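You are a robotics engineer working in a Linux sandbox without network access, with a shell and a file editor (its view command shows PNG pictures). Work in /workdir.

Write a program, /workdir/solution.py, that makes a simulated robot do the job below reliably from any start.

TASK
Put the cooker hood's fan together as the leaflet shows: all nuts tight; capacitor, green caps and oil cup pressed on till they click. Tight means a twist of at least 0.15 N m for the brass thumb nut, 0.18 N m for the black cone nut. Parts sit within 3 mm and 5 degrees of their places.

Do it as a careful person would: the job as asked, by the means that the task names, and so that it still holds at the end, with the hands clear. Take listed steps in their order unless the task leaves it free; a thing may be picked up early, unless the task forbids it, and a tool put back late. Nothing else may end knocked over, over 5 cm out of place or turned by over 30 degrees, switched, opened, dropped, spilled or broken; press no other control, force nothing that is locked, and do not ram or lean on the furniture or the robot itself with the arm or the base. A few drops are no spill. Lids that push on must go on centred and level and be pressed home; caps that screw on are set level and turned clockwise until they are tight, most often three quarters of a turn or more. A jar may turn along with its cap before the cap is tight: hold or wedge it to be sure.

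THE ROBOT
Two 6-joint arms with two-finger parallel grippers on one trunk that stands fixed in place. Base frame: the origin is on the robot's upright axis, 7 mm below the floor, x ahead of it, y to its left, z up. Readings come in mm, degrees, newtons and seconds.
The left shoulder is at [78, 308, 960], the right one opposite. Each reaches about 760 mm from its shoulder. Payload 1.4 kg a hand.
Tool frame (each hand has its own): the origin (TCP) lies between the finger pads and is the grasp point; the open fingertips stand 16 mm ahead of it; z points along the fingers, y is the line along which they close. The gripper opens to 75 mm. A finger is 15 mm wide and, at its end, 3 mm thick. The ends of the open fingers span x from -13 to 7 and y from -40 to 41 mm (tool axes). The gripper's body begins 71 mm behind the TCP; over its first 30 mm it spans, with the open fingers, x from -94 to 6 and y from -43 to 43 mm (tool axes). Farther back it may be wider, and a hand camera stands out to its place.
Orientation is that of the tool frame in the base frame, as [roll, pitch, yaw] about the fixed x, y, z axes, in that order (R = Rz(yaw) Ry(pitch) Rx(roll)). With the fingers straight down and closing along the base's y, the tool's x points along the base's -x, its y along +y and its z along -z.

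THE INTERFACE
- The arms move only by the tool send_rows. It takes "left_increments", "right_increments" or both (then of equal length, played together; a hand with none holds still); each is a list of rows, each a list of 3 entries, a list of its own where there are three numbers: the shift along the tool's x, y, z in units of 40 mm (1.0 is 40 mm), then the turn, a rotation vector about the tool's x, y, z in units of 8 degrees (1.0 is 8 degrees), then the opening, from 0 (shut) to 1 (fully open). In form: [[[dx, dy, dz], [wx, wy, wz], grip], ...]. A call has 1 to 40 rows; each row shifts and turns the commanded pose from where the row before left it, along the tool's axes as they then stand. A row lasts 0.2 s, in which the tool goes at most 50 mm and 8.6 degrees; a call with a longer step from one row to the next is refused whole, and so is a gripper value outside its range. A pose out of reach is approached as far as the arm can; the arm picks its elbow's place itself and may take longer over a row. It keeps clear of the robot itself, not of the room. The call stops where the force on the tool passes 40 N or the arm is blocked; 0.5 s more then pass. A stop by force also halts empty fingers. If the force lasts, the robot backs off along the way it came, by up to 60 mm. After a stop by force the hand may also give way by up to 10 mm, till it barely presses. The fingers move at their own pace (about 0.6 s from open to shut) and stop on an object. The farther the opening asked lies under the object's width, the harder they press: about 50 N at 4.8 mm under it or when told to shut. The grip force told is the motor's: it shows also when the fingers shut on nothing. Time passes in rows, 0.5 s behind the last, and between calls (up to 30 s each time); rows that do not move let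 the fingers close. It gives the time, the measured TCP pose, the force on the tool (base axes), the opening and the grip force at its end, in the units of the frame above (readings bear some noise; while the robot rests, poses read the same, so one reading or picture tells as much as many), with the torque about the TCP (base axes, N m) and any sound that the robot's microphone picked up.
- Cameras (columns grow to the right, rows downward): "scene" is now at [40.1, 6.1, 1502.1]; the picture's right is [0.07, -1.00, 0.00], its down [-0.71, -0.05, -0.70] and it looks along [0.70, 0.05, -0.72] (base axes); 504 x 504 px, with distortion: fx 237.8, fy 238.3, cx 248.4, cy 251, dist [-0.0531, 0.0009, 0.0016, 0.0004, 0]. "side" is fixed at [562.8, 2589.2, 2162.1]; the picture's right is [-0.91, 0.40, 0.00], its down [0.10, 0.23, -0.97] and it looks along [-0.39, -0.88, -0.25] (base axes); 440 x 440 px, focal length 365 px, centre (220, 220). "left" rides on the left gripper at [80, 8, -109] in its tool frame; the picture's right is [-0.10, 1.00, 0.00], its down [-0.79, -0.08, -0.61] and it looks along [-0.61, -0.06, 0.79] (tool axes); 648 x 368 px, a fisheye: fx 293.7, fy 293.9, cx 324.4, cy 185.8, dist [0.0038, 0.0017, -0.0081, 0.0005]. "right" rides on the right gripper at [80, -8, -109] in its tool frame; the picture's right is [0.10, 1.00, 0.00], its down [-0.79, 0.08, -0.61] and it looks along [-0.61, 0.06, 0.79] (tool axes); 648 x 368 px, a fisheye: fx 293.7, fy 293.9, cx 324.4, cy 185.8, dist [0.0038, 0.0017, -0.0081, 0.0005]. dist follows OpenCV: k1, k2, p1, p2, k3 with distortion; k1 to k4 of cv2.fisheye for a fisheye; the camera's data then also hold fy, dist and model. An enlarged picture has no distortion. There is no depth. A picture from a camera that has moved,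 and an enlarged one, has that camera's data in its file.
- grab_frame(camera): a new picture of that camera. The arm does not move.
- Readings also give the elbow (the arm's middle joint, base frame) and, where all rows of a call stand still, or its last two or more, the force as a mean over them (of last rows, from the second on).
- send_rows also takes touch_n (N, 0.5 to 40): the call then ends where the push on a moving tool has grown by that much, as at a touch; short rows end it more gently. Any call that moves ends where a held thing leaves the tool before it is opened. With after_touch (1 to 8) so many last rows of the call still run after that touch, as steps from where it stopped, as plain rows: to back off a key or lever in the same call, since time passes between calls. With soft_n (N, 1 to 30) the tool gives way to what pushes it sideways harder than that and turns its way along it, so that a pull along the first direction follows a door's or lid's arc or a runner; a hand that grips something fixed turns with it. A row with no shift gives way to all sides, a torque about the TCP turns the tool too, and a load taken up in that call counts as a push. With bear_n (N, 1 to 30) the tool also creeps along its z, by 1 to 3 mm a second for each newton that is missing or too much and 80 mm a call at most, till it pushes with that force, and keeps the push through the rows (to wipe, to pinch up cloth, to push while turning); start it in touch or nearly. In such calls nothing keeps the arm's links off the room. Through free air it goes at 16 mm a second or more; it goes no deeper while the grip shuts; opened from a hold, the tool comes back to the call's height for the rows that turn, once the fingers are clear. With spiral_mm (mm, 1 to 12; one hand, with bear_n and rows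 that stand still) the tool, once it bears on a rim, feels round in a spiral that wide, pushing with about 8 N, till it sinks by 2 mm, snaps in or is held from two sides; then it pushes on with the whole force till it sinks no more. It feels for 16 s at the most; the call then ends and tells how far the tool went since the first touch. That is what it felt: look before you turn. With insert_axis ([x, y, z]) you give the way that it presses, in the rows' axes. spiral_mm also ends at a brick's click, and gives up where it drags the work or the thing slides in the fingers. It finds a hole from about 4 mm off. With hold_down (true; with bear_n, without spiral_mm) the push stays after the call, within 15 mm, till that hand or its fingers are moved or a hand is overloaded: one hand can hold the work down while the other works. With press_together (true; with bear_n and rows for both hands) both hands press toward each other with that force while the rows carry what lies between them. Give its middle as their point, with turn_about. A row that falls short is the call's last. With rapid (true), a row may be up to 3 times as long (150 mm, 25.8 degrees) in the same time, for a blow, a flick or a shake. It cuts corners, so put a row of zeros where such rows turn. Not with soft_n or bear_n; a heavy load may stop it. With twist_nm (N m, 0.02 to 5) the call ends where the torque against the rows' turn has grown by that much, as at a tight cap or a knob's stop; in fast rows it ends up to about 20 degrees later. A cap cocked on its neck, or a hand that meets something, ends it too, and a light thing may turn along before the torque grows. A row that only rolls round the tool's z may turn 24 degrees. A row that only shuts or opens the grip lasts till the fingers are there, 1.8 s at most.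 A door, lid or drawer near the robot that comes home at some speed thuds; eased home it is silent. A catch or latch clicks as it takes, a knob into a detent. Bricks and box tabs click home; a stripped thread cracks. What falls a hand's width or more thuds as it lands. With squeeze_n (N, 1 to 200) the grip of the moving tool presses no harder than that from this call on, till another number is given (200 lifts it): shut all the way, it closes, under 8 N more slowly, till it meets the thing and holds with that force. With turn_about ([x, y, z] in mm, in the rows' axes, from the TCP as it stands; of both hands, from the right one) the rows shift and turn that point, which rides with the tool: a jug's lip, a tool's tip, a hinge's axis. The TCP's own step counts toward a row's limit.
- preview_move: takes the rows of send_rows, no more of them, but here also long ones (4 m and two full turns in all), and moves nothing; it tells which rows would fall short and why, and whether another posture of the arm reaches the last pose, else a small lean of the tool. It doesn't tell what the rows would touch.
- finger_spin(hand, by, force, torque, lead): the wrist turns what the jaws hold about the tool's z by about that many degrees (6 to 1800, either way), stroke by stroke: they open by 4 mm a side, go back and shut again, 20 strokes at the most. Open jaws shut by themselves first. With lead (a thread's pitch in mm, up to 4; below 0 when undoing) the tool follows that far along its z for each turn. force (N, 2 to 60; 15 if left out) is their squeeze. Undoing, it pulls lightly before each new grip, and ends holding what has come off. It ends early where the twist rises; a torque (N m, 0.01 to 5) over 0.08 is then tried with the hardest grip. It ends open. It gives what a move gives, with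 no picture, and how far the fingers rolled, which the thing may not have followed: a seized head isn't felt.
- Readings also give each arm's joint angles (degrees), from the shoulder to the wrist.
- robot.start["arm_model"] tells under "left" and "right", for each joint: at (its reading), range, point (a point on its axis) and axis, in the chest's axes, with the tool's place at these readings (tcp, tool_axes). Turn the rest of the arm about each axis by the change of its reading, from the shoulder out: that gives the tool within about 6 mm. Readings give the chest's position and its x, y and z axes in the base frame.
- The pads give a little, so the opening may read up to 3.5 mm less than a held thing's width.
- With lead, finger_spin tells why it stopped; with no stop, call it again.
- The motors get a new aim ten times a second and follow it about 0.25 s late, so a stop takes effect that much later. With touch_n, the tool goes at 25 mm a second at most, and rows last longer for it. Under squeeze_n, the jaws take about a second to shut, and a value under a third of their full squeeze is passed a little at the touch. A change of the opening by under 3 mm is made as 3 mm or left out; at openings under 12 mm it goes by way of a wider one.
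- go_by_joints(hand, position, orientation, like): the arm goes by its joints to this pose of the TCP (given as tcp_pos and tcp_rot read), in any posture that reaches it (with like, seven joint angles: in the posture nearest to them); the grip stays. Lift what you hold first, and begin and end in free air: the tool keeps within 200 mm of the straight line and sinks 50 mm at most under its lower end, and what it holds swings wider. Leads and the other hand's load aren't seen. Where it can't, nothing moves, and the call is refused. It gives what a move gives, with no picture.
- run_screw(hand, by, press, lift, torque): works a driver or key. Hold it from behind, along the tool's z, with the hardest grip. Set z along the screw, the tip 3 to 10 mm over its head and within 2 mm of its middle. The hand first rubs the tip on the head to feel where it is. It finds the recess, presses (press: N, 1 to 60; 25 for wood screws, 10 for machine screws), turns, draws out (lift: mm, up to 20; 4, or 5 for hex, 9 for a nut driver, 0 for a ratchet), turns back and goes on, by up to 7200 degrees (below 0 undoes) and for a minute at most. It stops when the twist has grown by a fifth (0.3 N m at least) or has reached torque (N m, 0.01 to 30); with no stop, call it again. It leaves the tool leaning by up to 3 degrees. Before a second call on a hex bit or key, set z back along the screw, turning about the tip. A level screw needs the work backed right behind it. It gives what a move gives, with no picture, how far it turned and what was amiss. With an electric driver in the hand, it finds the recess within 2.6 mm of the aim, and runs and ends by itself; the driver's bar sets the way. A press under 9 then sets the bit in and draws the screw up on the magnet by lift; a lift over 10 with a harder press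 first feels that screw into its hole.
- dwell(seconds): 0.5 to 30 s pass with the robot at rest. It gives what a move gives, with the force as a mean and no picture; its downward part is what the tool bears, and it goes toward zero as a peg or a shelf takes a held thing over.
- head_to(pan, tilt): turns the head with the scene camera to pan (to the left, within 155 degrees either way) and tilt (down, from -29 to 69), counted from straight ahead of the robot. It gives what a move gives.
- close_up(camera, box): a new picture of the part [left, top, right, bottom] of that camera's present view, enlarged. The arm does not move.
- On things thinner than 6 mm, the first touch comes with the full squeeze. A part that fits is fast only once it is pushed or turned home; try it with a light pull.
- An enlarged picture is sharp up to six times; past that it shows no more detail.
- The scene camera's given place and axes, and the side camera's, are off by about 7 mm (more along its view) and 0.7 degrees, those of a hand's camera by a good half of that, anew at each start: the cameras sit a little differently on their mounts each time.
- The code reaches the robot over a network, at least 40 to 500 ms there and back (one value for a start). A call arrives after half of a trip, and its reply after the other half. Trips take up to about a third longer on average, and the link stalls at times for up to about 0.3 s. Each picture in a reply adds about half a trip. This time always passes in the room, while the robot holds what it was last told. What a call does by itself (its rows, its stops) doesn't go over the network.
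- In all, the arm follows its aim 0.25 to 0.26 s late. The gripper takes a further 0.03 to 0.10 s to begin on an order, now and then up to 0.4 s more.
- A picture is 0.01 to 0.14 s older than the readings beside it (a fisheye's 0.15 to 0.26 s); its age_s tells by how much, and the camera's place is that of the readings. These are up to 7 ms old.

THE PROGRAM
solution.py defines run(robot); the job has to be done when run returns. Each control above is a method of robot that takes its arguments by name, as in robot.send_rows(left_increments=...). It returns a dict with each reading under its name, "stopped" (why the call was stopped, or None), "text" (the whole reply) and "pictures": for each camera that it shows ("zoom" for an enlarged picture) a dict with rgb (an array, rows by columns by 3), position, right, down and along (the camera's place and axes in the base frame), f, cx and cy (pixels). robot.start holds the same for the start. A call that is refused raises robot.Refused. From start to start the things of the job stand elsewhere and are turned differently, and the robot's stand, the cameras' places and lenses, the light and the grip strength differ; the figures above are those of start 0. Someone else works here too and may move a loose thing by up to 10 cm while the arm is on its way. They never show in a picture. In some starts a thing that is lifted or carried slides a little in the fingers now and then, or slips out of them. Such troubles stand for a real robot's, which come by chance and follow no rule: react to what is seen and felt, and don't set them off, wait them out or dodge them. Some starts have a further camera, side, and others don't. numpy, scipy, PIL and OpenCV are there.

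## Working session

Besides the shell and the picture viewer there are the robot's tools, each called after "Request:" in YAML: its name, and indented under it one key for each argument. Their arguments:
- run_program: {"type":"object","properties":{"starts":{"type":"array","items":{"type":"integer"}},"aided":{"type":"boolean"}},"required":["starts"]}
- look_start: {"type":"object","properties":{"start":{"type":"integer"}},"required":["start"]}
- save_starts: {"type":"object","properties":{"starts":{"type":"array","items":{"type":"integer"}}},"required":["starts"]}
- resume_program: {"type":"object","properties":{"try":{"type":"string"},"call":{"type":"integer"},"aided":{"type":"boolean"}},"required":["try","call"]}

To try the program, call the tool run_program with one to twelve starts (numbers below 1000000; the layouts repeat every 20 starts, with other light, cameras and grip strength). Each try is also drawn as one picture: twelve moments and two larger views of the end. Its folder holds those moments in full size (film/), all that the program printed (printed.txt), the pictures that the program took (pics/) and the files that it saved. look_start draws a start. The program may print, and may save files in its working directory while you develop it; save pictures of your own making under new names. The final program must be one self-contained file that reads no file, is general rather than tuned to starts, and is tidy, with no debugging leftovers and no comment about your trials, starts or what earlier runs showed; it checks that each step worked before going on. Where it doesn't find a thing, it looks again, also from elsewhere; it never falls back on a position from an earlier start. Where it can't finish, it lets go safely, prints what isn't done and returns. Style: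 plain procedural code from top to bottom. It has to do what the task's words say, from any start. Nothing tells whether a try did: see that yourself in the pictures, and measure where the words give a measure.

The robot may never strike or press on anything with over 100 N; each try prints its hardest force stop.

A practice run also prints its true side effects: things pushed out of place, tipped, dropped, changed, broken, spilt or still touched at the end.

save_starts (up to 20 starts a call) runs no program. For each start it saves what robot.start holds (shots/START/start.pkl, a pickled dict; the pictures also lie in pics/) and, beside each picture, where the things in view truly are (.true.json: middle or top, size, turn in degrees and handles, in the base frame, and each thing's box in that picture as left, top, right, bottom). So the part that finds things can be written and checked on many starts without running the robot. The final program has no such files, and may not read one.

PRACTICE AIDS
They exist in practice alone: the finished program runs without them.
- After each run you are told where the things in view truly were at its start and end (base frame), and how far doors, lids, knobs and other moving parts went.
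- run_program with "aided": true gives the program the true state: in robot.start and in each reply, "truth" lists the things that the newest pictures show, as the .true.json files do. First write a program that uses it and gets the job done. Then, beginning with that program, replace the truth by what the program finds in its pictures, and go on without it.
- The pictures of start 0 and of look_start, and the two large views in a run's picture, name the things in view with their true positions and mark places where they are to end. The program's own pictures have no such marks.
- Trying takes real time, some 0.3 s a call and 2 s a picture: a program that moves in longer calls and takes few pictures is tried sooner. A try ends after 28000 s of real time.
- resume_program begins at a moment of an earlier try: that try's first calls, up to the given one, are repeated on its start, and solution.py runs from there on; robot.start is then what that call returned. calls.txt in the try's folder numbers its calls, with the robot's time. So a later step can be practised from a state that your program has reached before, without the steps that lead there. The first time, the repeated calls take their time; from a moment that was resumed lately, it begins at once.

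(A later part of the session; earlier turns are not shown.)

```bash
cd /workdir && cat src/m8_handle.py
```

```text
# ------------------------------------------------------ picking and setting down

# For each kind: the width that is gripped, the height of the pads on the part,
# the least height of the fingertips, and the squeeze in newtons.
GRIPS = {'capacitor': (18, 20, 14, 200), 'rubber mount': (20, 6, 2, 12), 'motor': (52, 18, 9, 200),
         'thumb nut': (22, 12.5, 4, 200), 'spacer': (18, 6, 2, 30), 'impeller': (24, 11, 6.6, 200),
         'cone nut': (27.5, 8, 2, 200), 'housing': (3, 116, 111.6, 200), 'green cap': (16, 9, 2.5, 30),
         'grease guard': (36, 35, 31.1, 200), 'oil cup': (46, 13, 4, 30)}
COLLAR_RADIUS = 51.5
AZIMUTHS = range(0, 360, 15)
UPRIGHT_TILTS = (12, 18, 6, 24, 0, 30, 36, 42, 48, 54, -12, -24, -36)


def is_endwise(kind, grasp):
    """A grasp is its azimuth, its tilt and a side: of the housing's collar, or of another part's two ends."""
    return kind != 'housing' and grasp[2] != 0


def facing(kind, grasp):
    return rot_z(grasp[0]) @ rot_x(90 * grasp[2] * is_endwise(kind, grasp))


def grasp_pose(kind, grasp):
    """The tool's pose in the part's frame."""
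    _, tilt, side = grasp
    _, height, floor, _ = GRIPS[kind]
    axes = facing(kind, grasp) @ rot_y(-tilt) @ FINGERS_DOWN
    if is_endwise(kind, grasp):
        return pose(axes, SHAPES[kind]['centre'] - axes @ PAD)
    tips = 6 * abs(axes[2, 2]) + 6.3 * abs(axes[2, 0])
    if abs(tilt) < 70:
        height = max(height, floor + tips)
    elif abs(tilt) > 110:
        height = min(height, SHAPES[kind]['height'] - 2 - tips)
    return pose(axes, height * UP + side * COLLAR_RADIUS * axes[:, 1] - axes @ PAD)


def grip_width(kind, grasp):
    if is_endwise(kind, grasp):
        return SHAPES[kind]['height']
    return 32 if kind == 'capacitor' and grasp[0] % 180 else GRIPS[kind][0]


def open_width(kind, grasp):
    return grip_width(kind, grasp) + (20 if kind == 'housing' else 12)


def posture_cost(hand, tools, width, points, least=3.5):
    """How awkward these poses of the tool are, or None where one is out of reach or touches something."""
    joints = list(itertools.takewhile(lambda q: q is not None, (joints_for(hand, tool, 1) for tool in tools)))
    if len(joints) < len(tools):
        return None
    if min(clearance(hand, tool, width, points) for tool in tools) < least:
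        return None
    gap = min(gap_to_hand(apply(invert(tool), points), width + 4) for tool in tools)
    return 1.5 * max(0, 10 - min(map(room_in_joints, joints))) + 2 * max(0, 8 - gap) + 0.04 * abs(joints[0][5])


def levelled(part):
    """A round part's frame, spun about its axis so that its y is level."""
    frame = part['pose']
    if part['kind'] in YAW_PERIOD or abs(frame[2, 2]) > 0.997:
        return frame
    return frame @ pose(rot_z(heading(frame[2])))


def picking_pose(kind, frame, grasp):
    """The tool's pose on a loose part, raised or shifted by what the fingertips need; None if that is too much."""
    tool = frame @ grasp_pose(kind, grasp)
    tips = np.vstack([finger_corners(width, side)[:12] for side in (1, -1)
                      for width in (grip_width(kind, grasp), open_width(kind, grasp))])
    by_curved_sides = kind != 'capacitor' and abs(frame[2, 2]) < 0.7 and not is_endwise(kind, grasp)
    top = apply(frame, SHAPES[kind]['skin'])[:, 2].max()
    highest = min(apply(tool, PAD)[2] + (-1 if by_curved_sides else 4.5), top - 4)
    for height in np.arange(0, max(highest - apply(tool, tips)[:, 2].min(), 0.1), 0.5):
        for aside in (0, 1, -1):
            moved = shifted(tool, height * UP + aside * min(3 * height, 3.5) * np.cross(tool[:3, 1], UP))
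            if gap_to_ground(apply(moved, tips)) > 3.6 - WORLD['slack']:
                return moved
    return None


def pick_cost(hand, kind, frame, grasp, points):
    nominal = frame @ grasp_pose(kind, grasp)
    if abs(nominal[2, 1]) > 0.45 or joints_for(hand, nominal) is None:
        return None
    if is_endwise(kind, grasp) and frame[2, :3] @ facing(kind, grasp)[:, 0] > -0.8:
        return None
    tool = picking_pose(kind, frame, grasp)
    failures = sum(length(difference(nominal, failed)) < 25 for failed in ARM[hand]['failed grasps'])
    if tool is None or failures > 1:
        return None
    tools = [shifted(tool, height * UP) for height in (0, 12, 28)]
    least = (2.3 if kind in BIG_KINDS else 3.5) - WORLD['slack']
    cost = posture_cost(hand, tools, open_width(kind, grasp), points, least)
    return cost and (cost + 2 * length((tool - nominal)[:3, 3]) + 0.3 * abs(angle_between(tool[:3, 0], UP) - 102)
                     + 15 * abs(tool[2, 1]) + 10 * is_endwise(kind, grasp) + 25 * failures)


def grasps_of(kind, tilts):
    azimuths = range(0, 360, 90) if kind == 'capacitor' else AZIMUTHS
    sides = (1, -1) if kind == 'housing' else (0,)
    endwise = itertools.product((0, 90, 180, 270), [tilt for tilt in tilts if tilt > 0], (1, -1))
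    return list(itertools.product(azimuths, tilts, sides)) + list(endwise) * (90 in tilts)


def obstacles_round(part, frame, *but):
    """What a hand must keep clear of when it takes a part at frame. Of a big part, that is also the part itself."""
    return obstacles(*but, *[part] * (part['kind'] not in BIG_KINDS), near=frame[:3, 3])


def picks(hand, part, frame, tilts, *but):
    """The grasps with which this hand can take a part that lies at frame, the best first."""
    points = obstacles_round(part, frame, *but)
    costs = [(pick_cost(hand, part['kind'], frame, grasp, points), grasp) for grasp in grasps_of(part['kind'], tilts)]
    return sorted(item for item in costs if item[0] is not None)


def sight_part(hand, part, extra):
    """Refines a loose part's pose from where the hand is now; tells whether it is there."""
    kind = part['kind']
    view, blockers = photograph(hand, middle_of(part), SHAPES[kind]['size'] + 12), blockers_for(hand, part)
    found = fit(view, model_of(kind), part['pose'], part['doubt'] + extra, blockers, widths=(7, 4, 2.5, 1.5, 1))
    note('sight part', view['n'], found['score'], difference(found['pose'], part['pose']))  #DEV
    show(view, 'part %.2f' % found['score'], (model_of(kind), found['pose'], blockers))  #DEV
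    if found['score'] < least_score(kind) - 0.08:
        return False
    if with_neck_tried(view, kind, found, blockers)['support'] > 1.2 * found['support']:
        note('WRONG WAY ROUND')  #DEV
        return False
    part['pose'], part['doubt'] = found['pose'], found['doubt']
    return True


def in_base_axes(tool, doubt):
    axes = np.kron(np.eye(2), tool[:3, :3])
    return axes @ doubt @ axes.T


def sight_load(hand, view):
    """Measures how the part sits in the fingers, where it may have slid or turned."""
    arm = ARM[hand]
    tool, model = tool_now(hand), model_of(arm['part']['kind'])
    expected, blockers = tool @ arm['hold'], blockers_for(hand)[:-1]
    pivot = 0.5 if arm['part']['kind'] in SCREWED else 1.5
    play = in_base_axes(tool, spread(0.6, 0.4, 0.6, 0.6, pivot, 0.6))
    found = fit(view, model, expected, play, blockers, expected)
    if found['score'] < arm['sharpness'] - 0.08:
        doubt = in_base_axes(tool, spread(3, 0.5, 3, 2, 4 * pivot, 2))
        slips = list(itertools.product(np.arange(0, min(0.7 * model[0][0]['height'], 22), 7), (-16, -8, 0, 8, 16)))
        if arm['part']['kind'] not in BIG_KINDS:
            slips += [(0, way * turn) for way in (1, -1) for turn in range(28, 80, 12)]
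        fits = []
        for drop, turn in slips:
            guess = turned_about(shifted(expected, -drop * UP), apply(tool, PAD), rotation_of(turn * tool[:3, 1]))
            other = fit(view, model, guess, doubt, blockers, widths=(9, 6, 4, 2.5, 1.5, 1))
            fits.append((other['support'] * (0.92 if turn else 1), other))
        best = max(fits, key=lambda item: item[0])[1]
        found = best if best['score'] > found['score'] + 0.1 else found
    if arm['part']['kind'] == 'housing':        # its rings fit at any yaw
        frames = [found['pose'] @ pose(rot_z(yaw)) for yaw in (-8, -6, -4, -2, 2, 4, 6, 8)]
        fits = [fit(view, model, frame, play, blockers, frame) for frame in frames]
        best = max(fits, key=lambda other: other['support'])
        if best['support'] > 1.08 * found['support']: note('YAW JUMP', difference(best['pose'], found['pose']))  #DEV
        found = best if best['support'] > 1.08 * found['support'] else found
    note('load', view['n'], found['score'], difference(invert(tool) @ found['pose'], arm['hold']))  #DEV
    arm['hold'], arm['sharpness'] = invert(tool) @ found['pose'], max(found['score'], arm['sharpness'] - 0.04)


def pivot_of(hand):
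    """By how much the held part has tipped in the fingers since they closed."""
    return angle_between(ARM[hand]['hold'][:3, 2], ARM[hand]['first_hold'][:3, 2])


def photograph_load(hand):
    shape, hold = load_of(hand)
    return photograph(hand, apply(tool_now(hand) @ hold, 0.4 * shape['centre']), 1.1 * shape['size'] + 16)


def is_holding(hand):
    """Whether the part is still between the fingers. If not, it is taken to lie below them."""
    arm, part = ARM[hand], ARM[hand]['part']
    if part and abs(arm['width'] - arm['held_width']) > min(3.5, 0.6 * arm['held_width']):
        note('LOST', arm['part']['kind'], arm['width'], arm['held_width'])  #DEV
        let_go(hand, 12)
        lowest = apply(part['pose'], SHAPES[part['kind']]['skin'])[:, 2].min()
        part['pose'] = shifted(part['pose'], (levels_near(middle_of(part), 2)[-1] - lowest) * UP)
    return arm['part'] is not None


def close_on(hand, part, width, squeeze):
    """Shuts the jaws on a part, and tells whether they hold something of this width."""
    arm = ARM[hand]
    set_jaws(hand, 0, squeeze)
    note('closed', part['kind'], arm['width'], width)  #DEV
    if not max(0.6, width - 4.5) < arm['width'] < width + 2.5:
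        set_jaws(hand, width + 12)
        return False
    hold = invert(tool_now(hand)) @ pose_of(part)
    arm.update(part=part, hold=hold, first_hold=hold, held_width=arm['width'], sharpness=0.75)
    return True


def let_go(hand, extra):
    arm = ARM[hand]
    part, arm['part'] = arm['part'], None
    part['pose'], part['doubt'] = tool_now(hand) @ arm['hold'], spread(1, 1, 1, 3, 3, 3)
    set_jaws(hand, arm['held_width'] + extra)


def rise(hand, height, speed=12):
    return glide(hand, shifted(tool_now(hand), height * UP), speed)


def lift(hand, height):
    """Raises the load and tells whether it came along. How far the arm falls short tells a big part's weight."""
    part, goal = ARM[hand]['part'], shifted(tool_now(hand), height * UP)
    wanted = joints_for(hand, goal, -2.5)
    for _ in range(3):
        glide(hand, goal)
        if wanted is None or part['kind'] not in BIG_KINDS:
            break
        sag = sag_per_newton(hand, wanted)
        extra = sag @ (wanted - ARM[hand]['q']) / (sag @ sag)
        part['weight'] = min(max(part.get('weight', 0) + extra, 0), 10)
        note('weight', part['weight'], wanted - ARM[hand]['q'], sag)  #DEV
        if extra < 1.5:
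            break
    return is_holding(hand)


def travel_above(hand, tool, height):
    """Takes the hand to this height over a pose, or to as much of it as the arm reaches."""
    postures = (joints_for(hand, shifted(tool, share * height * UP), -3) for share in (1, 0.7, 0.4))
    return travel(hand, next((q for q in postures if q is not None), None))


def reach_for(hand, part, grip):
    """Lowers the open fingers round a part, guided by eye; tells whether they got there."""
    goal = part['pose'] @ grip
    note('hover', difference(goal, tool_now(hand))[:3] @ goal[:3, 1], ARM[hand]['opening'])  #DEV
    trim(hand, shifted(goal, (tool_now(hand) - goal)[2, 3] * UP), 2.2, 2)
    if not glide(hand, goal, 8):
        return False
    note('arrived', difference(goal, tool_now(hand))[:3] @ goal[:3, :3])  #DEV
    trim(hand, goal, 1)
    if not sight_part(hand, part, spread(1, 1, 0.3, 0.5, 0.5, 0.5)):
        return False
    trim(hand, part['pose'] @ grip, 0.8)
    note('at grasp', difference(part['pose'] @ grip, tool_now(hand)))  #DEV
    return is_near(hand, part['pose'] @ grip, 5)


def roomy_opening(hand, part, tool, least):
    """An opening of the jaws for reaching a part that is wider than the least, where its neighbours leave room."""
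    tools, points = [shifted(tool, height * UP) for height in (0, 12, 28)], obstacles_round(part, part['pose'])
    widths = (width for width in (least + 14, least + 7) if width <= 75)
    return next((width for width in widths if posture_cost(hand, tools, width + 10, points) is not None), least)


def take_hold(hand, part, grasp):
    """Grips a part where it lies; tells whether the hand has it."""
    arm, kind = ARM[hand], part['kind']
    note('PICK', hand, kind, grasp, part['pose'][:3, 3])  #DEV
    tool = picking_pose(kind, part['pose'], grasp)
    if tool is None:
        return False
    arm['opening'] = roomy_opening(hand, part, tool, open_width(kind, grasp))
    if not travel_above(hand, tool, 28):
        arm['failed grasps'].append(tool)
        return False
    grip = invert(part['pose']) @ tool
    if not sight_part(hand, part, spread(2, 2, 1, 1, 1, 1)):
        WORLD['surprise'] = middle_of(part)
        return False
    if reach_for(hand, part, grip) and close_on(hand, part, grip_width(kind, grasp), GRIPS[kind][3]):
        pads = apply(arm['hold'] @ grip, PAD)
        squared = turned_about(arm['hold'], pads, swing((arm['hold'] @ grip)[:3, 1], (0, 1, 0)))
        arm['hold'] = shifted(squared, (0, -pads[1], 0))
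        view = photograph_load(hand)
        sight_load(hand, view)
        show(view, 'held', (model_of(kind), tool_now(hand) @ arm['hold']))  #DEV
        return True
    arm['failed grasps'].append(tool)
    WORLD['surprise'] = middle_of(part)
    rise(hand, 28)
    return False


def pick(hand, part, grasp):
    return take_hold(hand, part, grasp) and lift(hand, 28)


def is_over_plate(point):
    return np.abs(apply(invert(WORLD['plate']['pose']), point)[:2]).max() < PLATE_SLAB[0]


def free_spots(part, hands, central=False):
    """Flat places with room for a part, those that suit these hands first: beside the plate's lane, or in it."""
    big, spare = part['kind'] in BIG_KINDS, 1 - WORLD['slack'] / 3.3
    girth = SHAPES[part['kind']]['girth' if big else 'size']
    foot = min(girth, 81)
    points = obstacles(part)
    needed = np.where(points[:, 2] > WORLD['table'] + 55, girth, foot)
    spots = []
    for depth in np.arange(WORLD['edge'], WORLD['foot'][1], 25):
        for across in np.arange(WORLD['right'] - 125, WORLD['left'], 25):
            spot = apply(WORLD['bench'], (depth, across, 0))
            if (is_over_plate(spot) or abs(across) < 130 + girth) != central or not on_bench(spot, foot + 45 * spare):
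                continue
            room, level = (np.hypot(*(points - spot).T[:2]) - needed).min(), levels_near(spot, foot + 12)[-1]
            if room > 22 * spare and levels_near(spot, (foot + 12) * (0.4 + 0.6 * spare))[0] == level:
                strain = sum(abs(length((spot - shoulder(hand))[:2]) - 370) for hand in hands)
                spots.append((strain - 2 * min(room, 90), (*spot[:2], level)))
    chosen = []
    for _, spot in sorted(spots):
        if len(chosen) < 14 and all(math.dist(spot, other) > 45 for other in chosen):
            chosen.append(np.array(spot))
    return chosen + [part['pose'][:3, 3]] * int(big and not central and tilt_of(part['pose']) < 1.5)


def setting_down(hand, part, grasp, quarters, spots, wanted):
    """Where a part in this grasp can be set down so that wanted holds: the tool's pose, or None.

    quarters is 0 for upright, 1 or -1 for on its side, and 2 or -2 for upside down.
    """
    kind = part['kind']
    tilt = grasp[1]
    exact = tilt - 90 * quarters
    pitches = [pitch for pitch in dict.fromkeys((exact, min(max(exact, -35), 46)))
               if abs(pitch - exact) < (3 if kind in BIG_KINDS else 14) and -46 < pitch < 70]
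    if is_endwise(kind, grasp) and quarters != 1:
        return None
    grip, centre = grasp_pose(kind, grasp), SHAPES[kind]['centre']
    for spot, pitch in itertools.product(spots, pitches):
        points = obstacles(part, near=spot)
        for yaw in heading(spot - shoulder(hand)) + np.array([0, 25, -25, 50, -50, 75, -75, 100, -100]):
            released, resting = [rot_z(yaw) @ rot_y(angle) @ facing(kind, grasp).T
                                 for angle in (tilt - pitch, 90 * quarters)]
            tool = pose(released, spot + resting_height(kind, released) * UP - released @ centre) @ grip
            frame = pose(resting, spot + resting_height(kind, resting) * UP - resting @ centre)
            tools = [shifted(tool, height * UP) for height in (2.5, 30)]
            cost = posture_cost(hand, tools, open_width(kind, grasp), points)
            if cost is not None and cost < 12 and wanted(frame):
                return tool @ invert(grip)
    return None


def room_below(hand, level):
    """How far the hand can sink till its load is at this level, or till it nears the ground itself."""
    arm, tool = ARM[hand], tool_now(hand)
    corners = np.vstack([BODY_CORNERS, finger_corners(arm['width'], 1), finger_corners(arm['width'], -1)])
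    lowest = apply(tool @ arm['hold'], SHAPES[arm['part']['kind']]['skin'])[:, 2].min()
    return min(lowest - level, gap_to_ground(apply(tool, corners)) - 2.5)


def set_down(hand, frame):
    """Sets the held part down at frame and lets go of it, unless something is in the way."""
    arm = ARM[hand]
    note('SET DOWN', hand, frame[:3, 3], tilt_of(frame))  #DEV
    level = apply(frame, SHAPES[arm['part']['kind']]['skin'])[:, 2].min()
    tool, points = frame @ invert(arm['hold']), obstacles(near=frame[:3, 3])
    if pivot_of(hand) > 12 or posture_cost(hand, [shifted(tool, 6 * UP)], arm['width'], points, 1) is None:
        tool = frame @ invert(arm['first_hold'])
    if not (travel_above(hand, tool, 22) and is_holding(hand)):
        return
    sight_load(hand, photograph_load(hand))
    for _ in range(3):
        drop = room_below(hand, level)
        if drop < 4:
            trim(hand, shifted(tool_now(hand), -drop * UP), 0.6, 2)
            break
        rise(hand, 1 - drop, 6)
    note('down', room_below(hand, level))  #DEV
    if room_below(hand, level) < 14:
        let_go(hand, 12)
    else:
        WORLD['surprise'] = frame[:3, 3]
    rise(hand, 30)


def put_aside(hand, grasp):
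    """Empties a hand: its part goes to a free spot, or else back to where it was taken from."""
    for attempt in range(4):
        if not is_holding(hand):
            return
        part = ARM[hand]['part']
        small = part['kind'] not in BIG_KINDS
        if small:
            review()
        spots = free_spots(part, [hand])[3 * attempt:]
        targets = (setting_down(hand, part, grasp, quarters, spots, lambda frame: True)
                   for quarters in (0, small * round(grasp[1] / 90)))
        set_down(hand, next((target for target in targets if target is not None), part['pose']))
    if is_holding(hand):
        raise RuntimeError('there is no room to set the %s down' % ARM[hand]['part']['kind'])


def tilts_near(frame):
    return [tilt for tilt in range(-174, 181, 6) if abs(abs(tilt) - tilt_of(frame)) < 56]


def regrasp(part, placer, wanted, briefly=False):
    """Takes a part and sets it down nearer to upright, or else where it is easier to get at.

    If it is to stay there only briefly, that may be on or near the plate, which both hands reach.
    """
    frame = part['pose'] = levelled(part)
    lying = round(tilt_of(frame) / 90)
    options = {hand: picks(hand, part, frame, tilts_near(frame)) for hand in SIDE}

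    def can_go_on(at):
        tilts = ((12, 24), (48, 54, -48, -42), (144, 138, -138, -132))[round(tilt_of(at) / 90)]
        return any(picks(hand, part, at, tilts) for hand in SIDE)

    aims = [(0, wanted, False)] + [(0, wanted, True)] * briefly
    aims += [(turns, can_go_on, False) for turns in range(lying + 1) if lying]
    aims += [(lying, lambda at: length((at - frame)[:2, 3]) > 40, False)]
    for turns, suits, central in aims:
        for hand in sorted(SIDE, key=lambda hand: options[hand][:1] or [(999,)]):
            spots = free_spots(part, {hand, placer}, central) if options[hand] else []
            best = {grasp[1:]: (cost, grasp) for cost, grasp in reversed(options[hand])}
            for _, grasp in sorted(best.values()):
                target = setting_down(hand, part, grasp, turns if grasp[1] > 0 else -turns, spots, suits)
                if target is not None:
                    if pick(hand, part, grasp):
                        set_down(hand, target)
                        put_aside(hand, grasp)
                    return True
    note('NO REGRASP', part['kind'], {hand: len(options[hand]) for hand in SIDE})  #DEV
    return False


def move_away(part):
    nearer = min(SIDE, key=lambda hand: reach_to(hand, part))
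    return not inspect(part) or regrasp(part, nearer, lambda at: length((at - part['pose'])[:2, 3]) > 90)


def make_room_for(part):
    """Moves a loose neighbour, if possible the one that keeps most grasps off a part."""
    frame = levelled(part)

    def grasps_without(*others):
        return sum(len(picks(hand, part, frame, tilts_near(frame), *others)) for hand in SIDE)

    def distance(other):
        return length(middle_of(other) - middle_of(part)) - SHAPES[other['kind']]['girth']

    others = sorted([other for other in loose() if other is not part and distance(other) < 170], key=distance)
    if grasps_without(*others) > grasps_without():
        any(map(move_away, sorted(others, key=grasps_without, reverse=True)))
```

```bash
cd /workdir && cat src/m3_arm.py src/m4_paths.py
```

```text
# -------------------------------------------------------------- arm control

STIFFNESS = np.array([80.0, 80, 80, 10, 10, 10])      # N m for each radian
REST_BIAS = np.array([0, -0.2, -0.3, 0, 0, 0])
PAD = np.array([0.0, 0.0, 10.0])       # the middle of the finger pads, in the tool's frame
MOST_STICTION = np.array([[2.0] * 6, [2, 1.3, 2, 2, 2, 2]])     # degrees, backward and forward
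GEAR_GIVE = np.array([0.17, 0.04, 0, 0.03, 0.14, 0.11])


def take_readings(reply):
    WORLD['clock'] = reply['clock']  #DEV
    DEV['calls'] = DEV.get('calls', -1) + 1  #DEV
    for hand, arm in ARM.items():
        q = np.delete(np.array(reply[hand + '_joint angles']), 2)
        lever = jacobian(hand, q, (0, 0, 0))[:3]
        miss = reply[hand + '_tcp_pos'] - forward(hand, q)[:3, 3]
        store_joints(hand, q + np.linalg.solve(lever.T @ lever + 3 * np.eye(6), lever.T @ miss))
        arm['read'] = reply[hand + '_tcp_pos'], reply[hand + '_tcp_rot']
        arm['width'] = reply[hand + '_width']
        arm['force'] = np.array(reply[hand + '_contact_force'])
        arm['torque'] = np.array(reply[hand + '_wrist_torque'])


def drag(hand, q):
    """By how much each joint trails its command while it slides."""
    return np.array([0.42, 0.4 + 1.2 * abs(weight_on(q)[1]), 1.15, 1.3, 1.0, 0.9]) + 0.2 * np.abs(load_sag(hand, q))


def store_joints(hand, q):
    """Keeps the joint angles, less what the gears give under the present command."""
    arm = ARM[hand]
    strain = arm.setdefault('aim', q) - q - REST_BIAS
    arm['q'] = q - GEAR_GIVE * np.clip(strain / drag(hand, q), -1, 1)


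def reset_command(hand):
    """Sets the command anew to the pose that was last read, so that it is known again."""
    arm = ARM[hand]
    position, (roll, pitch, yaw) = arm['read']
    arm['command'] = pose(rot_z(yaw) @ rot_y(pitch) @ rot_x(roll), position)
    aim = inverse(hand, arm['command'])
    arm['aim'] = arm['q'] if aim is None else aim
    with contextlib.suppress(WORLD['robot'].Refused):
        take_readings(WORLD['robot'].go_by_joints(hand=hand, position=list(position), orientation=[roll, pitch, yaw]))
        return  #DEV
    note('REFUSED go_by_joints')  #DEV


def row_to(hand, aim):
    """The row that takes the command to these joint angles, in steps that the robot resolves."""
    arm, shift, turn = ARM[hand], np.zeros(3), np.zeros(3)
    if not np.array_equal(aim, arm['aim']):
        step = np.linalg.inv(arm['command']) @ forward(hand, aim)
        shift, turn = step[:3, 3].round(1), vector_of(step[:3, :3]).round(2)
    arm['aim'], arm['command'] = aim, arm['command'] @ pose(rotation_of(turn), shift)
    return [(shift / 40).tolist(), (turn / 8).tolist(), float(arm['opening']) / 75]


def send(hand, aims, **options):
    """Plays joint commands as rows, and tells whether they all ran."""
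    arm, rows = ARM[hand], []
    for aim in aims:
        step = difference(forward(hand, aim), forward(hand, arm['aim']))
        pieces = 1 + int(max(length(step[:3]) / 46, length(step[3:]) / 8.3))
        rows += [row_to(hand, between) for between in np.linspace(arm['aim'], aim, pieces + 1)[1:]]
    for first in range(0, len(rows), 40):
        reply = WORLD['robot'].send_rows(**{hand + '_increments': rows[first:first + 40]}, **options)
        take_readings(reply)
        WORLD['clicked'] |= 'click' in reply['text'] or 'snap' in reply['text']
        WORLD['stop'] = reply['stopped'] or ''  #DEV
        odd = [l for l in reply['text'].split('\n') if not l.startswith(('left_', 'right_', 'chest', 'head', 'clock', 'right joints', 'left joints'))]  #DEV
        if odd: note('REPLY', hand, odd)  #DEV
        if reply['stopped'] or 'out of reach' in reply['text']:
            reset_command(hand)
            reset_command(OTHER[hand])
            return False
    return True


def lean(hand, q, force, point=None):
    """The extra command with which a point of the tool, by default its load's foot, pushes with this force."""
    if point is None:
        point = ARM[hand]['hold'][:3, 3] if ARM[hand]['part'] else PAD
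    return jacobian(hand, q, point)[:3].T @ force * math.degrees(1) ** 2 / 1000 / STIFFNESS


def sag_per_newton(hand, q):
    return lean(hand, q, UP, apply(ARM[hand]['hold'], SHAPES[ARM[hand]['part']['kind']]['centre']))


def load_sag(hand, q):
    part = ARM[hand]['part']
    return part['weight'] * sag_per_newton(hand, q) if part and 'weight' in part else 0


def at_rest(hand, q):
    """The command that holds the joints, and the load, at q without pulling them either way."""
    return q + REST_BIAS + load_sag(hand, q)


def leading_aims(hand, path):
    """Commands that run ahead of a joint path by just what friction takes."""
    q = ARM[hand]['q']
    way = np.clip((ARM[hand]['aim'] - at_rest(hand, q)) / drag(hand, q), -1, 1)
    aims = []
    for last, q in zip([q] + list(path), path):
        way = np.clip(way + (q - last) / 0.3, -1, 1)
        aims.append(at_rest(hand, q) + way * drag(hand, q))
    return aims


def follow(hand, path):
    aims = leading_aims(hand, path)
    done = send(hand, aims + [aims[-1], at_rest(hand, path[-1])])  #DEV
    if ARM[hand]['part'] and 'weight' in ARM[hand]['part']: note('residual', path[-1] - ARM[hand]['q'], sag_per_newton(hand, path[-1]))  #DEV
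    return done  #DEV
    return send(hand, aims + [aims[-1], at_rest(hand, path[-1])])


def paced(hand, corners, speed):
    """Rows along joint-space corners, of at most speed mm and 7.8 degrees each, easing in and out."""
    dense = [corners[0]] + [q for a, b in zip(corners, corners[1:]) for q in np.linspace(a, b, 9)[1:]]
    frames = [forward(hand, q) for q in dense]
    steps = [difference(b, a) for a, b in zip(frames, frames[1:])]
    times = np.cumsum([0] + [max(length(s[:3]) / speed, length(s[3:]) / 7.8, 1e-6) for s in steps])
    count = math.ceil(times[-1] + 2)
    rates = np.minimum(np.minimum(np.arange(1, count + 1) / 2, np.arange(count, 0, -1) / 3.3 - 0.12), 1)
    moments = np.cumsum(rates) / rates.sum() * times[-1]
    return list(np.array([np.interp(moments, times, column) for column in np.array(dense).T]).T)


def straight(hand, start, goal):
    """Joint angles along a straight line, as far as the arm reaches."""
    step = difference(goal, start)
    count = 1 + int(max(length(step[:3]) / 12, length(step[3:]) / 5))
    frames = [pose(rotation_of(step[3:] * t) @ start[:3, :3], start[:3, 3] + step[:3] * t)
              for t in np.linspace(0, 1, count + 1)[1:]]
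    return list(itertools.takewhile(lambda q: q is not None, (joints_for(hand, f, -2.5) for f in frames)))


def glide(hand, goal, speed=12):
    """Moves the tool along a straight line."""
    corners = straight(hand, tool_now(hand), goal)
    return bool(corners) and follow(hand, paced(hand, [ARM[hand]['q']] + corners, speed))


def bear_along(hand, goal, force, speed):
    """Moves the tool along a straight line while it pushes with a force."""
    path = paced(hand, [ARM[hand]['q']] + straight(hand, tool_now(hand), goal), speed)
    return send(hand, [aim + lean(hand, q, force) for q, aim in zip(path, leading_aims(hand, path))])


def push(hand, *forces):
    """Lets the held part, or the fingertips, push with these forces in turn."""
    arm = ARM[hand]
    aims = [arm['aim']]
    for force in forces:
        strain = lean(hand, arm['q'], force)
        sliding = np.clip(strain, -1, 1) * (1 if abs(force[2]) > 1 else np.array([0, 0, 0, 1, 1, 1]))
        aim = at_rest(hand, arm['q']) + strain + sliding * drag(hand, arm['q'])
        aims += list(np.linspace(aims[-1], aim, 4)[1:]) + [aim]
    return send(hand, aims[1:])


def nudge(hand, step):
    """Shifts sticking joints by fractions of a degree, with one short kick. Slew and elbow keep their command."""
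    arm = ARM[hand]
    before = arm['q']
    anchor = np.clip(arm['aim'] - at_rest(hand, before), -1, 1) * (1, 0, 1, 0, 0, 0)
    if np.abs(step).max() > 1:
        aims = leading_aims(hand, [before + step * t for t in (0.5, 0.85, 1, 1)]) + [at_rest(hand, before + step)]
        send(hand, [np.where(step, aim, at_rest(hand, before) + anchor) for aim in aims])
        return
    way = np.sign(step) * (np.abs(step) > 0.04)
    which = (way > 0).astype(int), np.arange(6)
    kick = way * (drag(hand, before) + arm['stiction'][which] + 2.1 * np.abs(step))
    kick *= 38 / max(38, length(jacobian(hand, before, (0, 0, 0))[:3] @ kick))
    send(hand, [at_rest(hand, before) + anchor + kick, at_rest(hand, before + step) + anchor])
    short = np.clip(0.8 * way * (before + step - arm['q']), -0.4, 0.25)
    note('nudge', step, arm['q'] - before)  #DEV
    arm['stiction'][which] = np.clip(arm['stiction'][which] + short, -0.8, MOST_STICTION[which])


def correction(hand, error, point, yaw_lever=0.0):
    """The step of the shoulder and the wrist joints that removes a small error."""
    weights = np.array([1, 1, 1, 0, 0, math.radians(yaw_lever)])
    joints = [1, 3, 4, 5] if yaw_lever else [1, 3, 4]
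    lever = jacobian(hand, ARM[hand]['q'], point)[:, joints] * weights[:, None]
    step = np.zeros(6)
    step[joints] = np.linalg.solve(lever.T @ lever + 0.02 * np.eye(len(joints)), lever.T @ (weights * error))
    return step


def is_near(hand, goal, within):
    return length((goal - tool_now(hand))[:3, 3]) < within


def trim(hand, goal, within=1.2, tries=4):
    """Brings the TCP the last millimetres to its goal."""
    for _ in range(tries):
        if is_near(hand, goal, within):
            break
        nudge(hand, np.clip(correction(hand, difference(goal, tool_now(hand)), (0, 0, 0)), -2, 2))


def set_jaws(hand, opening, squeeze=200):
    ARM[hand]['opening'] = min(75, opening)
    send(hand, [ARM[hand]['aim']] * (2 if squeeze == 200 else 4), squeeze_n=squeeze)


def relax(hand):
    send(hand, [at_rest(hand, ARM[hand]['q'])])
# ------------------------------------------------------------ keeping clear

# The gripper's body, its motor and wrist, the camera's stalk and the camera.
HAND_BOXES = np.array([[(-96, -45, -103), (8, 45, -66)], [(-79, -35, -215), (-9, 35, -101)],
                       [(-12, -15, -128), (80, 15, -112)],
                       [(78, -23, -139), (98, 23, -100)], [(69, -23, -129), (107, 23, -109)]], float)
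FINGER_DEPTHS = np.array([0, 3, 8, 14, 27.6, 56, 66, 73, 87])           # back from the tip
FINGER_THICKNESS = np.array([2.3, 3, 3.9, 4.9, 7.3, 19.4, 23.6, 27, 27])
FINGER_BACK = np.array([-6.3, -8.4, -11.8, -16, -25.3, -45, -59, -93, -93])
FINGER_TIP = 16.0
HOME = np.array([-25.0, -15, 100, 75, 90, 0])
PATH_EFFORTS = ((22, 0), (8, 0), (8, 50), (4, 80), (1, 120))      # margins, and numbers of random postures
BODY_CORNERS = np.vstack([box_corners(box) for box in HAND_BOXES])
FINGER_CORNERS = np.array([(x, y, FINGER_TIP - depth)
                           for depth, thickness, back in zip(FINGER_DEPTHS, FINGER_THICKNESS, FINGER_BACK)
                           for x in (7, 0, back) for y in (0, thickness)])


def finger_corners(width, side):
    return (FINGER_CORNERS + (0, width / 2, 0)) * (1, side, 1)


def gap_to_hand(points, width):
    """Least distance from the hand to points given in the tool's frame."""
    points = points[(np.abs(points - (5, 0, -100)) < (130, 95, 145)).all(axis=1)]
    if not len(points):
        return 25.0
    x, out, depth = points[:, 0], np.abs(points[:, 1]) - width / 2, FINGER_TIP - points[:, 2]
    fingers = np.max([-depth, x - 7, (np.interp(depth, FINGER_DEPTHS, FINGER_BACK) - x) * 0.82, -out,
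                      out - np.interp(depth, FINGER_DEPTHS, FINGER_THICKNESS), depth - 87], axis=0)
    boxes = np.maximum(HAND_BOXES[:, :1] - points, points - HAND_BOXES[:, 1:]).max(axis=2)
    return min(fingers.min(), boxes.min())


def gap_to_wrist(hand, tool, points):
    """Least distance from the wrist's link and from its motor, which stands out away from the shoulder."""
    wrist = apply(tool, -WRIST_TO_TCP)
    slew = rot_z(heading(wrist - shoulder(hand)))
    x, _, z = -tool[:3, 2] @ slew
    out, aside, up = ((points[points[:, 2] > wrist[2] - 120] - wrist) @ slew @ rot_y(heading((z, x)))).T
    link = np.maximum(np.hypot(out, aside) - 38, np.abs(up - 52) - 53)
    motor = np.maximum(np.hypot(aside, up) - 33, np.abs(out - 28) - 64)
    return np.minimum(link, motor).min(initial=99)


def gap_to_robot(points):
    """Least distance to the room that the robot keeps free round its crossbar and its shoulders."""
    x, y, z = points[:, 0], np.abs(points[:, 1]) - 300, points[:, 2]
    crossbar = np.sqrt((x + 30) ** 2 + np.maximum(y - 120, 0) ** 2 + (z - 830) ** 2).min() - 213
    return min(crossbar, np.sqrt((x - 60) ** 2 + y ** 2 + (z - 920) ** 2).min() - 110)


def slabs():
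    """The flat things that a part may lie on, each as its pose and its far top corner."""
    corners = [PLATE_SLAB] + [IMPELLER_SLAB] * len(fitted('impeller'))
    return WORLD['mats'] + [(WORLD['plate']['pose'], corner) for corner in corners]


def gap_to_ground(points):
    """Least distance to table, mats and plate; from above, 2 mm closer counts as the same."""
    gap = points[:, 2].min() - WORLD['table'] + 2
    for frame, corner in slabs():
        local = apply(invert(frame), points)
        beside = (np.abs(local[:, :2]) - corner[:2]).max(axis=1)
        gap = min(gap, np.maximum(beside, local[:, 2] - corner[2] + 2).min())
    return gap


def pose_of(thing):
    """A fitted part rides with the plate."""
    return WORLD['plate']['pose'] @ thing['seat'] if 'seat' in thing else thing['pose']


def middle_of(thing):
    return apply(pose_of(thing), SHAPES[thing['kind']]['centre'])


def reach_to(hand, thing):
    return length((middle_of(thing) - shoulder(hand))[:2])


def things(*but):
    """All known things that no hand holds."""
    left_out = [id(thing) for thing in but] + [id(arm['part']) for arm in ARM.values()]
    return [thing for thing in [WORLD['plate']] + WORLD['parts'] if id(thing) not in left_out]


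def obstacles(*but, near=None):
    skins = [apply(pose_of(thing), SHAPES[thing['kind']]['skin']) for thing in things(*but)]
    points = np.vstack(skins + [WORLD['walls']])
    return points if near is None else points[np.linalg.norm(points - near, axis=1) < 270]


def clearance(hand, tool, width, points, load=None):
    """Least distance of the hand, and of its load (shape and hold), from everything."""
    local = apply(invert(tool), points)
    corners = apply(tool, np.vstack([BODY_CORNERS, finger_corners(width, 1), finger_corners(width, -1)]))
    gap = min(gap_to_hand(local, width), gap_to_wrist(hand, tool, points),
              gap_to_ground(corners), gap_to_robot(corners))
    if load:
        shape, hold = load
        x, y, z = apply(invert(hold), local).T
        around = np.max([np.hypot(x, y) - shape['girth'], -z, z - shape['height']], axis=0)
        gap = min(gap, around.min(initial=99), gap_to_ground(apply(tool @ hold, shape['skin'][::5])))
    return gap


def load_of(hand):
    part = ARM[hand]['part']
    return part and (SHAPES[part['kind']], ARM[hand]['hold'])


def stepping_stones(hand, q):
    """Postures above and nearer than q, through which a path may go."""
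    tool = tool_at(hand, q)
    outward = rot_z(-SIDE[hand] * q[0])
    stones = [np.r_[q[0], -5, 85, 60, 90, q[5] / 2], np.r_[q[0], HOME[1:]]]
    for height, back in ((30, 0), (70, 0), (120, 0), (50, 60), (130, 60), (200, 40), (200, 130)):
        for pitch in (0, 8, 16, 28, 45):
            leaning = turned_about(tool, tool[:3, 3], rotation_of(-pitch * outward[:, 1]))
            stone = joints_for(hand, shifted(leaning, height * UP - back * outward[:, 0]), 2)
            if stone is not None:
                stones.append(stone)
                break
    return stones


def find_path(hand, goal, margin, scatter):
    """The shortest clear way over stepping stones and so many random postures, as joint-space corners, or None."""
    arm = ARM[hand]
    points, load, width = obstacles(), load_of(hand), max(arm['width'], arm['opening'])
    nodes = [arm['q'], goal] + stepping_stones(hand, arm['q']) + stepping_stones(hand, goal)
    for end, size in itertools.product(nodes[:2], np.linspace(10, 90, scatter)):
        step = WORLD['random'].normal((0, 0, 1, 0, 0, 0), (0.6, 0.6, 0.5, 0.3, 0.3, 0.4)) * size
        q = joints_for(hand, shifted(tool_at(hand, end) @ pose(rotation_of(step[3:])), step[:3]))
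        if q is not None and clearance(hand, tool_at(hand, q), width, points, load) > margin:
            nodes.append(q)
    frames = [tool_at(hand, q) for q in nodes]
    ends = [(frame[:3, 3], clearance(hand, frame, width, points, load) - 1) for frame in frames[:2]]

    def span(i, j):
        step = difference(frames[i], frames[j])
        return length(step[:3]) + 2 * length(step[3:])

    def is_clear(i, j):
        for q in np.linspace(nodes[i], nodes[j], 2 + int(span(i, j) / 14))[1:]:
            tool = tool_at(hand, q)
            needed = min([margin] + [gap + 0.2 * length(tool[:3, 3] - end) for end, gap in ends])
            if clearance(hand, tool, width, points, load) < needed:
                return False
        return True

    queue, reached = [(0.0, 0.0, [0])], set()
    while queue:
        _, cost, route = heapq.heappop(queue)
        here = route[-1]
        if here in reached or (here and not is_clear(route[-2], here)):
            continue
        if here == 1:
            return [nodes[i] for i in route]
        reached.add(here)
        for there in set(range(len(nodes))) - reached:
            total = cost + span(here, there) + 20
            heapq.heappush(queue, (total + span(there, 1), total, route + [there]))
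    return None


def travel(hand, goal):
    """Takes an arm to these joint angles, clear of all things and of the other arm; tells whether it got there."""
    if goal is None or not (goal is HOME or go_home(OTHER[hand])):
        return False
    for _ in range(2):
        corners = next(filter(None, (find_path(hand, goal, *effort) for effort in PATH_EFFORTS)), None)
        if not corners:
            note('NO PATH', hand, ARM[hand]['q'], goal)  #DEV
            return False
        if follow(hand, paced(hand, corners, 40)) and is_near(hand, tool_at(hand, goal), 20):
            return True
        note('BUMP', hand, difference(tool_at(hand, goal), tool_now(hand)))  #DEV
        dropped = ARM[hand]['part'] and not is_holding(hand)
        WORLD['surprise'] = tool_now(hand)[:3, 3]
        glide(hand, shifted(tool_now(hand), (8, 0, 35)))
        if dropped or goal is not HOME:
            break
    return False


def go_home(hand):
    return np.abs(ARM[hand]['q'] - HOME).max() < 10 or travel(hand, HOME)


def park():
    return all([go_home(hand) for hand in SIDE])
```

```bash
cd /workdir && sed -n 1,110p src/m5_vision.py; ls -d runs/056* 2>/dev/null || ls -d */056*
```

```text
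# ------------------------------------------------------------------- seeing

FISHEYE_FOCAL, FISHEYE_CENTRE, FISHEYE_SIZE = 293.8, np.array([324.0, 185.0]), np.array([648, 368])


def camera_now(hand):
    return tool_now(hand) @ camera_mount(hand, ARM[hand]['calibration'])


def take_view(hand, centre, half):
    """An enlarged picture of a square of the hand camera's frame. Its camera data refine the joint readings."""
    half = min(max(half, 54), 184)
    centre = np.clip(centre, half, FISHEYE_SIZE - half)
    box = [int(round(edge)) for edge in np.r_[centre - half, centre + half]]
    picture = WORLD['robot'].close_up(camera=hand, box=box)['pictures']['zoom']
    DEV['calls'] += 1  #DEV
    axes = np.array([picture['right'], picture['down'], picture['along']]).T @ CAMERA_MOUNT[hand][:3, :3].T
    ARM[hand]['camera offsets'].append((np.array(picture['position']) - ARM[hand]['read'][0]) @ axes)
    q = inverse(hand, pose(axes, picture['position'] - axes @ np.median(ARM[hand]['camera offsets'], axis=0)))
    if len(ARM[hand]['camera offsets']) in (1, 5, 20, 100): note('mount', hand, np.median(ARM[hand]['camera offsets'], axis=0) - CAMERA_MOUNT[hand][:3, 3])  #DEV
    if q is not None:
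        store_joints(hand, q)
    view = {'rgb': picture['rgb'], 'focal': picture['f'], 'centre': np.array([picture['cx'], picture['cy']]) - 0.5,
            'hand': hand, 'q': ARM[hand]['q'], 'camera': camera_now(hand)}
    view['free'] = free_pixels(view, tool_now(hand), ARM[hand]['width'])
    DEV['n'] += 1; view['n'] = DEV['n']; view['width'] = ARM[hand]['width']; view['tool'] = tool_now(hand)  #DEV
    pickle.dump({k: (v if k != 'rgb' else cv2.imencode('.jpg', v, [1, 96, cv2.IMWRITE_JPEG_SAMPLING_FACTOR, cv2.IMWRITE_JPEG_SAMPLING_FACTOR_444])[1]) for k, v in view.items() if k != 'free'}, open('view%03d.pkl' % DEV['n'], 'wb'))  #DEV
    return view


def photograph(hand, point, radius):
    """An enlarged picture of a ball in space."""
    seen = apply(invert(camera_now(hand)), point)
    centre = FISHEYE_CENTRE + FISHEYE_FOCAL * math.atan2(length(seen[:2]), seen[2]) * unit(seen[:2])
    return take_view(hand, centre, FISHEYE_FOCAL * math.atan(radius / length(seen)))


def project(view, points):
    seen = apply(invert(view['camera']), points)
    return seen[..., :2] / np.maximum(seen[..., 2:], 1) * view['focal'] + view['centre']


def free_pixels(view, tool, width):
    """Marks what the hand's own fingers and body leave uncovered."""
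    free = np.zeros(view['rgb'].shape[:2], np.uint8)
    free[2:-2, 2:-2] = 1
    border = int(view['focal'] * (0.012 if WORLD['mats'] else 0.04))
    pieces = [finger_corners(width, side)[rows] for side in (1, -1)
              for rows in (slice(30), slice(24, 42), slice(36, 54))]
    for corners in pieces + [box_corners(HAND_BOXES[0])]:
        hull = cv2.convexHull(project(view, apply(tool, corners)).astype(np.int32))
        cv2.fillConvexPoly(free, hull, 0)
        cv2.polylines(free, [hull], True, 0, 2 * border + 1)
    return free


def is_free(view, pixels):
    cells = np.clip(np.round(pixels).astype(int), 0, np.array(view['free'].shape[::-1]) - 1)
    return view['free'][cells[..., 1], cells[..., 0]] > 0


# Each colour's log red/green, log blue/green and log brightness, and how much each may vary.
COLOURS = {'wood': ((0.26, -0.27, 4.85), (0.05, 0.06, 0.6)), 'yellow': ((0.13, -0.51, 5.03), (0.05, 0.09, 0.5)),
           'orange': ((0.39, -0.38, 4.97), (0.05, 0.06, 0.4)), 'grey': ((0.02, -0.04, 4.95), (0.08, 0.08, 0.7)),
           'black': ((0.0, 0.01, 4.35), (0.08, 0.08, 0.35)), 'white': ((0.04, -0.07, 5.35), (0.07, 0.07, 0.25)),
           'red': ((0.81, -0.12, 4.55), (0.15, 0.1, 0.6)), 'green': ((-0.6, -0.5, 4.65), (0.2, 0.2, 0.6)),
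           'blue': ((-0.35, 0.4, 4.65), (0.2, 0.2, 0.6)), 'brass': ((0.26, -0.82, 4.45), (0.08, 0.14, 0.4)),
           'brown': ((0.44, -0.58, 4.6), (0.08, 0.1, 0.3)), 'slate': ((-0.01, 0.0, 4.4), (0.1, 0.15, 0.35))}
FINGER_TINT = (0.037, -0.039)


def log_colours(view):
    logs = np.log(cv2.resize(view['rgb'], None, fx=0.5, fy=0.5, interpolation=cv2.INTER_AREA) + np.float32(8))
    return cv2.transform(logs, np.array([[1, -1, 0], [0, -1, 1], [1 / 3] * 3]))


def colour_cast(view):
    """The camera's tint, as it shows on the hand's own grey fingers."""
    fingers = cv2.erode(1 - view['free'][::2, ::2], np.ones((25, 25), np.uint8)) > 0
    return np.median(log_colours(view)[fingers], axis=0)[:2] - FINGER_TINT


def colours(view):
    """The picture at half size in log colours, balanced on the table and the mats."""
    if 'colours' not in view:
        image, balance = log_colours(view), np.r_[ARM[view['hand']]['cast'], 0]
        sample = image[::4, ::4][view['free'][::8, ::8] > 0]
        offsets = sample[:, None] - [COLOURS[name][0] for name in ('wood', 'yellow', 'orange')]
        for _ in range(2):
            near = offsets[np.linalg.norm((offsets - balance)[..., :2], axis=2) < 0.05]
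            balance = np.median(near, axis=0) if len(near) > 150 else balance
        view['colours'] = image - np.float32(balance)
    return view['colours']


def likeness(view, colour):
    """How much each free pixel of the half-size picture is of this colour."""
    middle, sigma = np.float32(COLOURS[colour])
    misses = cv2.transform(np.square((colours(view) - middle) / sigma), np.ones((1, 3)))
    return np.exp(-0.5 * misses) * view['free'][::2, ::2]


def gradients(view):
    if 'gradients' not in view:
        image = 20 * np.sqrt(cv2.GaussianBlur(view['rgb'].astype(np.float32), (0, 0), 0.9) + 10)
        view['gradients'] = [cv2.Sobel(image, -1, 1, 0, scale=0.125), cv2.Sobel(image, -1, 0, 1, scale=0.125)]
    return view['gradients']


def edge_maps(view):
runs/056_start223
runs/056_start224
runs/056_start227
runs/056_start228
runs/056_start230
runs/056_start233
runs/056_start234
runs/056_start237
runs/056_start238
runs/056_start240
runs/056_start245
runs/056_start251
```

```bash
cd /workdir && head -5 runs/056_start233/calls.txt; wc -l runs/056_start233/calls.txt; cat runs/056_start233/printed.txt; sed -n 1,200p src/m1_geometry.py | sed -n 95,195p; cat tools/u74.py
```

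```text
1 0.9 s go_by_joints
2 3.4 s send_rows
3 5.5 s send_rows
4 5.9 s close_up
5 7.1 s go_by_joints
1339 runs/056_start233/calls.txt
All parts are on. The thumb nuts and the cone nut took 0.33, 0.31, 0.27, 0.78 N m.
Pressed down, but with no click heard: green cap.

# A calibration has four rows: the joints' zeros, their sag under the arm's weight,
# the error of the camera's mount and the error of the shoulder's place.
CALIBRATION_GUESS = np.array([[0, 0.4, 0.3, -1.4, 0, 0], [0, 0.3, 0, 0.3, -0.43, 0], [0] * 6, [0, 0, 0, 0, -1, 0]])
CALIBRATION_SIGMA = np.array([[1.2, 1.2, 1.2, 2.5, 2.5, 2.5], [0.3] * 6,
                              [3, 3, 10, 0.3, 0.3, 0.3], [6, 6, 6, 0.8, 0.8, 0.8]])


def shoulder(hand):
    return np.array([60.0, 300.0 * SIDE[hand], 960.0])


def forward(hand, q):
    """The tool's pose as the robot reckons it from these joint angles."""
    side = SIDE[hand]
    wrist = rot_y(q[1] + q[2] + q[3] - 180)
    tool = wrist @ rot_x(side * (q[4] - 90)) @ rot_z(side * q[5]) @ FINGERS_DOWN
    place = (rot_y(q[1])[:, 2] * 264 + rot_y(q[1] + q[2] - 90) @ (245, 0, 60)
             - wrist[:, 2] * 74 + tool @ WRIST_TO_TCP + (20, 0, 0))
    slew = rot_z(-side * q[0])
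    return pose(slew @ tool, slew @ place + shoulder(hand))


def inverse(hand, frame):
    """The inverse of forward, or None where the arm is too short."""
    side = SIDE[hand]
    wrist = frame[:3, 3] - frame[:3, :3] @ WRIST_TO_TCP - shoulder(hand)
    slew = heading(wrist)
    m = rot_z(-slew) @ frame[:3, :3] @ FINGERS_DOWN
    pitch = math.atan2(m[0, 2], m[2, 2])
    out = length(wrist[:2]) + 74 * math.sin(pitch) - 20
    high = wrist[2] + 74 * math.cos(pitch)
    forearm = math.hypot(245, 60)
    cosine = (out ** 2 + high ** 2 - 264 ** 2 - forearm ** 2) / (2 * 264 * forearm)
    if abs(cosine) > 1:
        return None
    elbow = math.acos(cosine)
    upper = math.atan2(out, high) - math.atan2(forearm * math.sin(elbow), 264 + forearm * cosine)
    lower = elbow + math.atan2(60, 245)
    roll = math.atan2(-m[1, 2], math.hypot(m[1, 0], m[1, 1]))
    angles = np.degrees([0, upper, lower, pitch + math.pi - upper - lower,
                         math.pi / 2 + side * roll, side * math.atan2(m[1, 0], m[1, 1])])
    angles[0] = -side * slew
    return angles


def weight_on(q):
    """How hard the arm's own weight loads each joint, in rough units."""
    pitch, roll = math.radians(q[1] + q[2] + q[3] - 180), math.radians(q[4] - 90)
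    upper, lower = math.sin(math.radians(q[1])), math.sin(math.radians(q[1] + q[2] - 13.76))
    wrist = -math.sin(pitch) * math.cos(roll)
    return np.array([0, upper + 0.6 * lower + 0.15 * wrist, lower + 0.25 * wrist, wrist,
                     math.sin(roll) * math.cos(pitch), 0])


def shoulder_error(hand, calibration):
    error = calibration[3]
    return shifted(turned_about(np.eye(4), shoulder(hand), rotation_of(error[3:])), error[:3])


def true_tool(hand, calibration, q):
    """Where the tool really is when the joints read q."""
    angles = q + calibration[0] + calibration[1] * weight_on(q)
    return shoulder_error(hand, calibration) @ forward(hand, angles)


def camera_mount(hand, calibration):
    return CAMERA_MOUNT[hand] @ offset_pose(calibration[2])


def tool_at(hand, q):
    return true_tool(hand, ARM[hand]['calibration'], q)


def tool_now(hand):
    return tool_at(hand, ARM[hand]['q'])


def joints_for(hand, frame, room=0.0):
    """The readings at which the tool really is at frame, or None if out of reach."""
    calibration = ARM[hand]['calibration']
    q = inverse(hand, invert(shoulder_error(hand, calibration)) @ frame)
    if q is None:
        return None
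    q = q - calibration[0]
    q = q - calibration[1] * weight_on(q)
    return q if room_in_joints(q) >= room else None


def room_in_joints(q):
    """How far the joints are from their limits. The elbow may straighten more where nothing else has helped."""
    return min((q - JOINT_LOW + (0, 0, 6 * WORLD['slack'], 0, 0, 0)).min(), (JOINT_HIGH - q).min())


def jacobian(hand, q, point):
    """Shift and turn, per degree of each joint, of a point given in the tool's frame."""
    frames = [forward(hand, q + step) @ pose(np.eye(3), point)
              for step in np.vstack([np.zeros(6), 0.05 * np.eye(6)])]
    return np.array([difference(frame, frames[0]) for frame in frames[1:]]).T / 0.05
from dev import *
load_state('055_start225','7')
def pic(run,n,hand,width=75):
    j=json.load(open('/workdir/runs/%s/pics/%03d_zoom.json'%(run,n)))
    v={'rgb':cv2.imread('/workdir/runs/%s/pics/%03d_zoom.png'%(run,n))[...,::-1].copy(),'focal':j['f'],'centre':np.array([j['cx'],j['cy']])-.5,'hand':hand,'n':n}
    v['camera']=pose(np.array([j['right'],j['down'],j['along']]).T,j['position'])
    v['free']=free_pixels(v,v['camera']@invert(CAMERA_MOUNT[hand]),width);return v
if __name__=='__main__':
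    run='056_start245'
    ns=sorted(int(os.path.basename(f)[:-9]) for f in glob.glob('/workdir/runs/%s/pics/*_zoom.png'%run))
    for n,h in zip(ns,SIDE):ARM[h]['cast']=colour_cast(pic(run,n,h));print(n,h,ARM[h]['cast'])
    for n,pts in ((721,[(335,400),(380,315),(500,200),(150,370)]),(765,[(330,380),(390,270),(550,200),(150,520)])):
        v=pic(run,n,'right');c=colours(v);l=log_colours(v);print(n,'balance',(l-c)[0,0],v['rgb'].shape)
        for x,y in pts:print('  ',v['rgb'][y,x],c[y//2,x//2],likeness(v,'white')[y//2,x//2])
```

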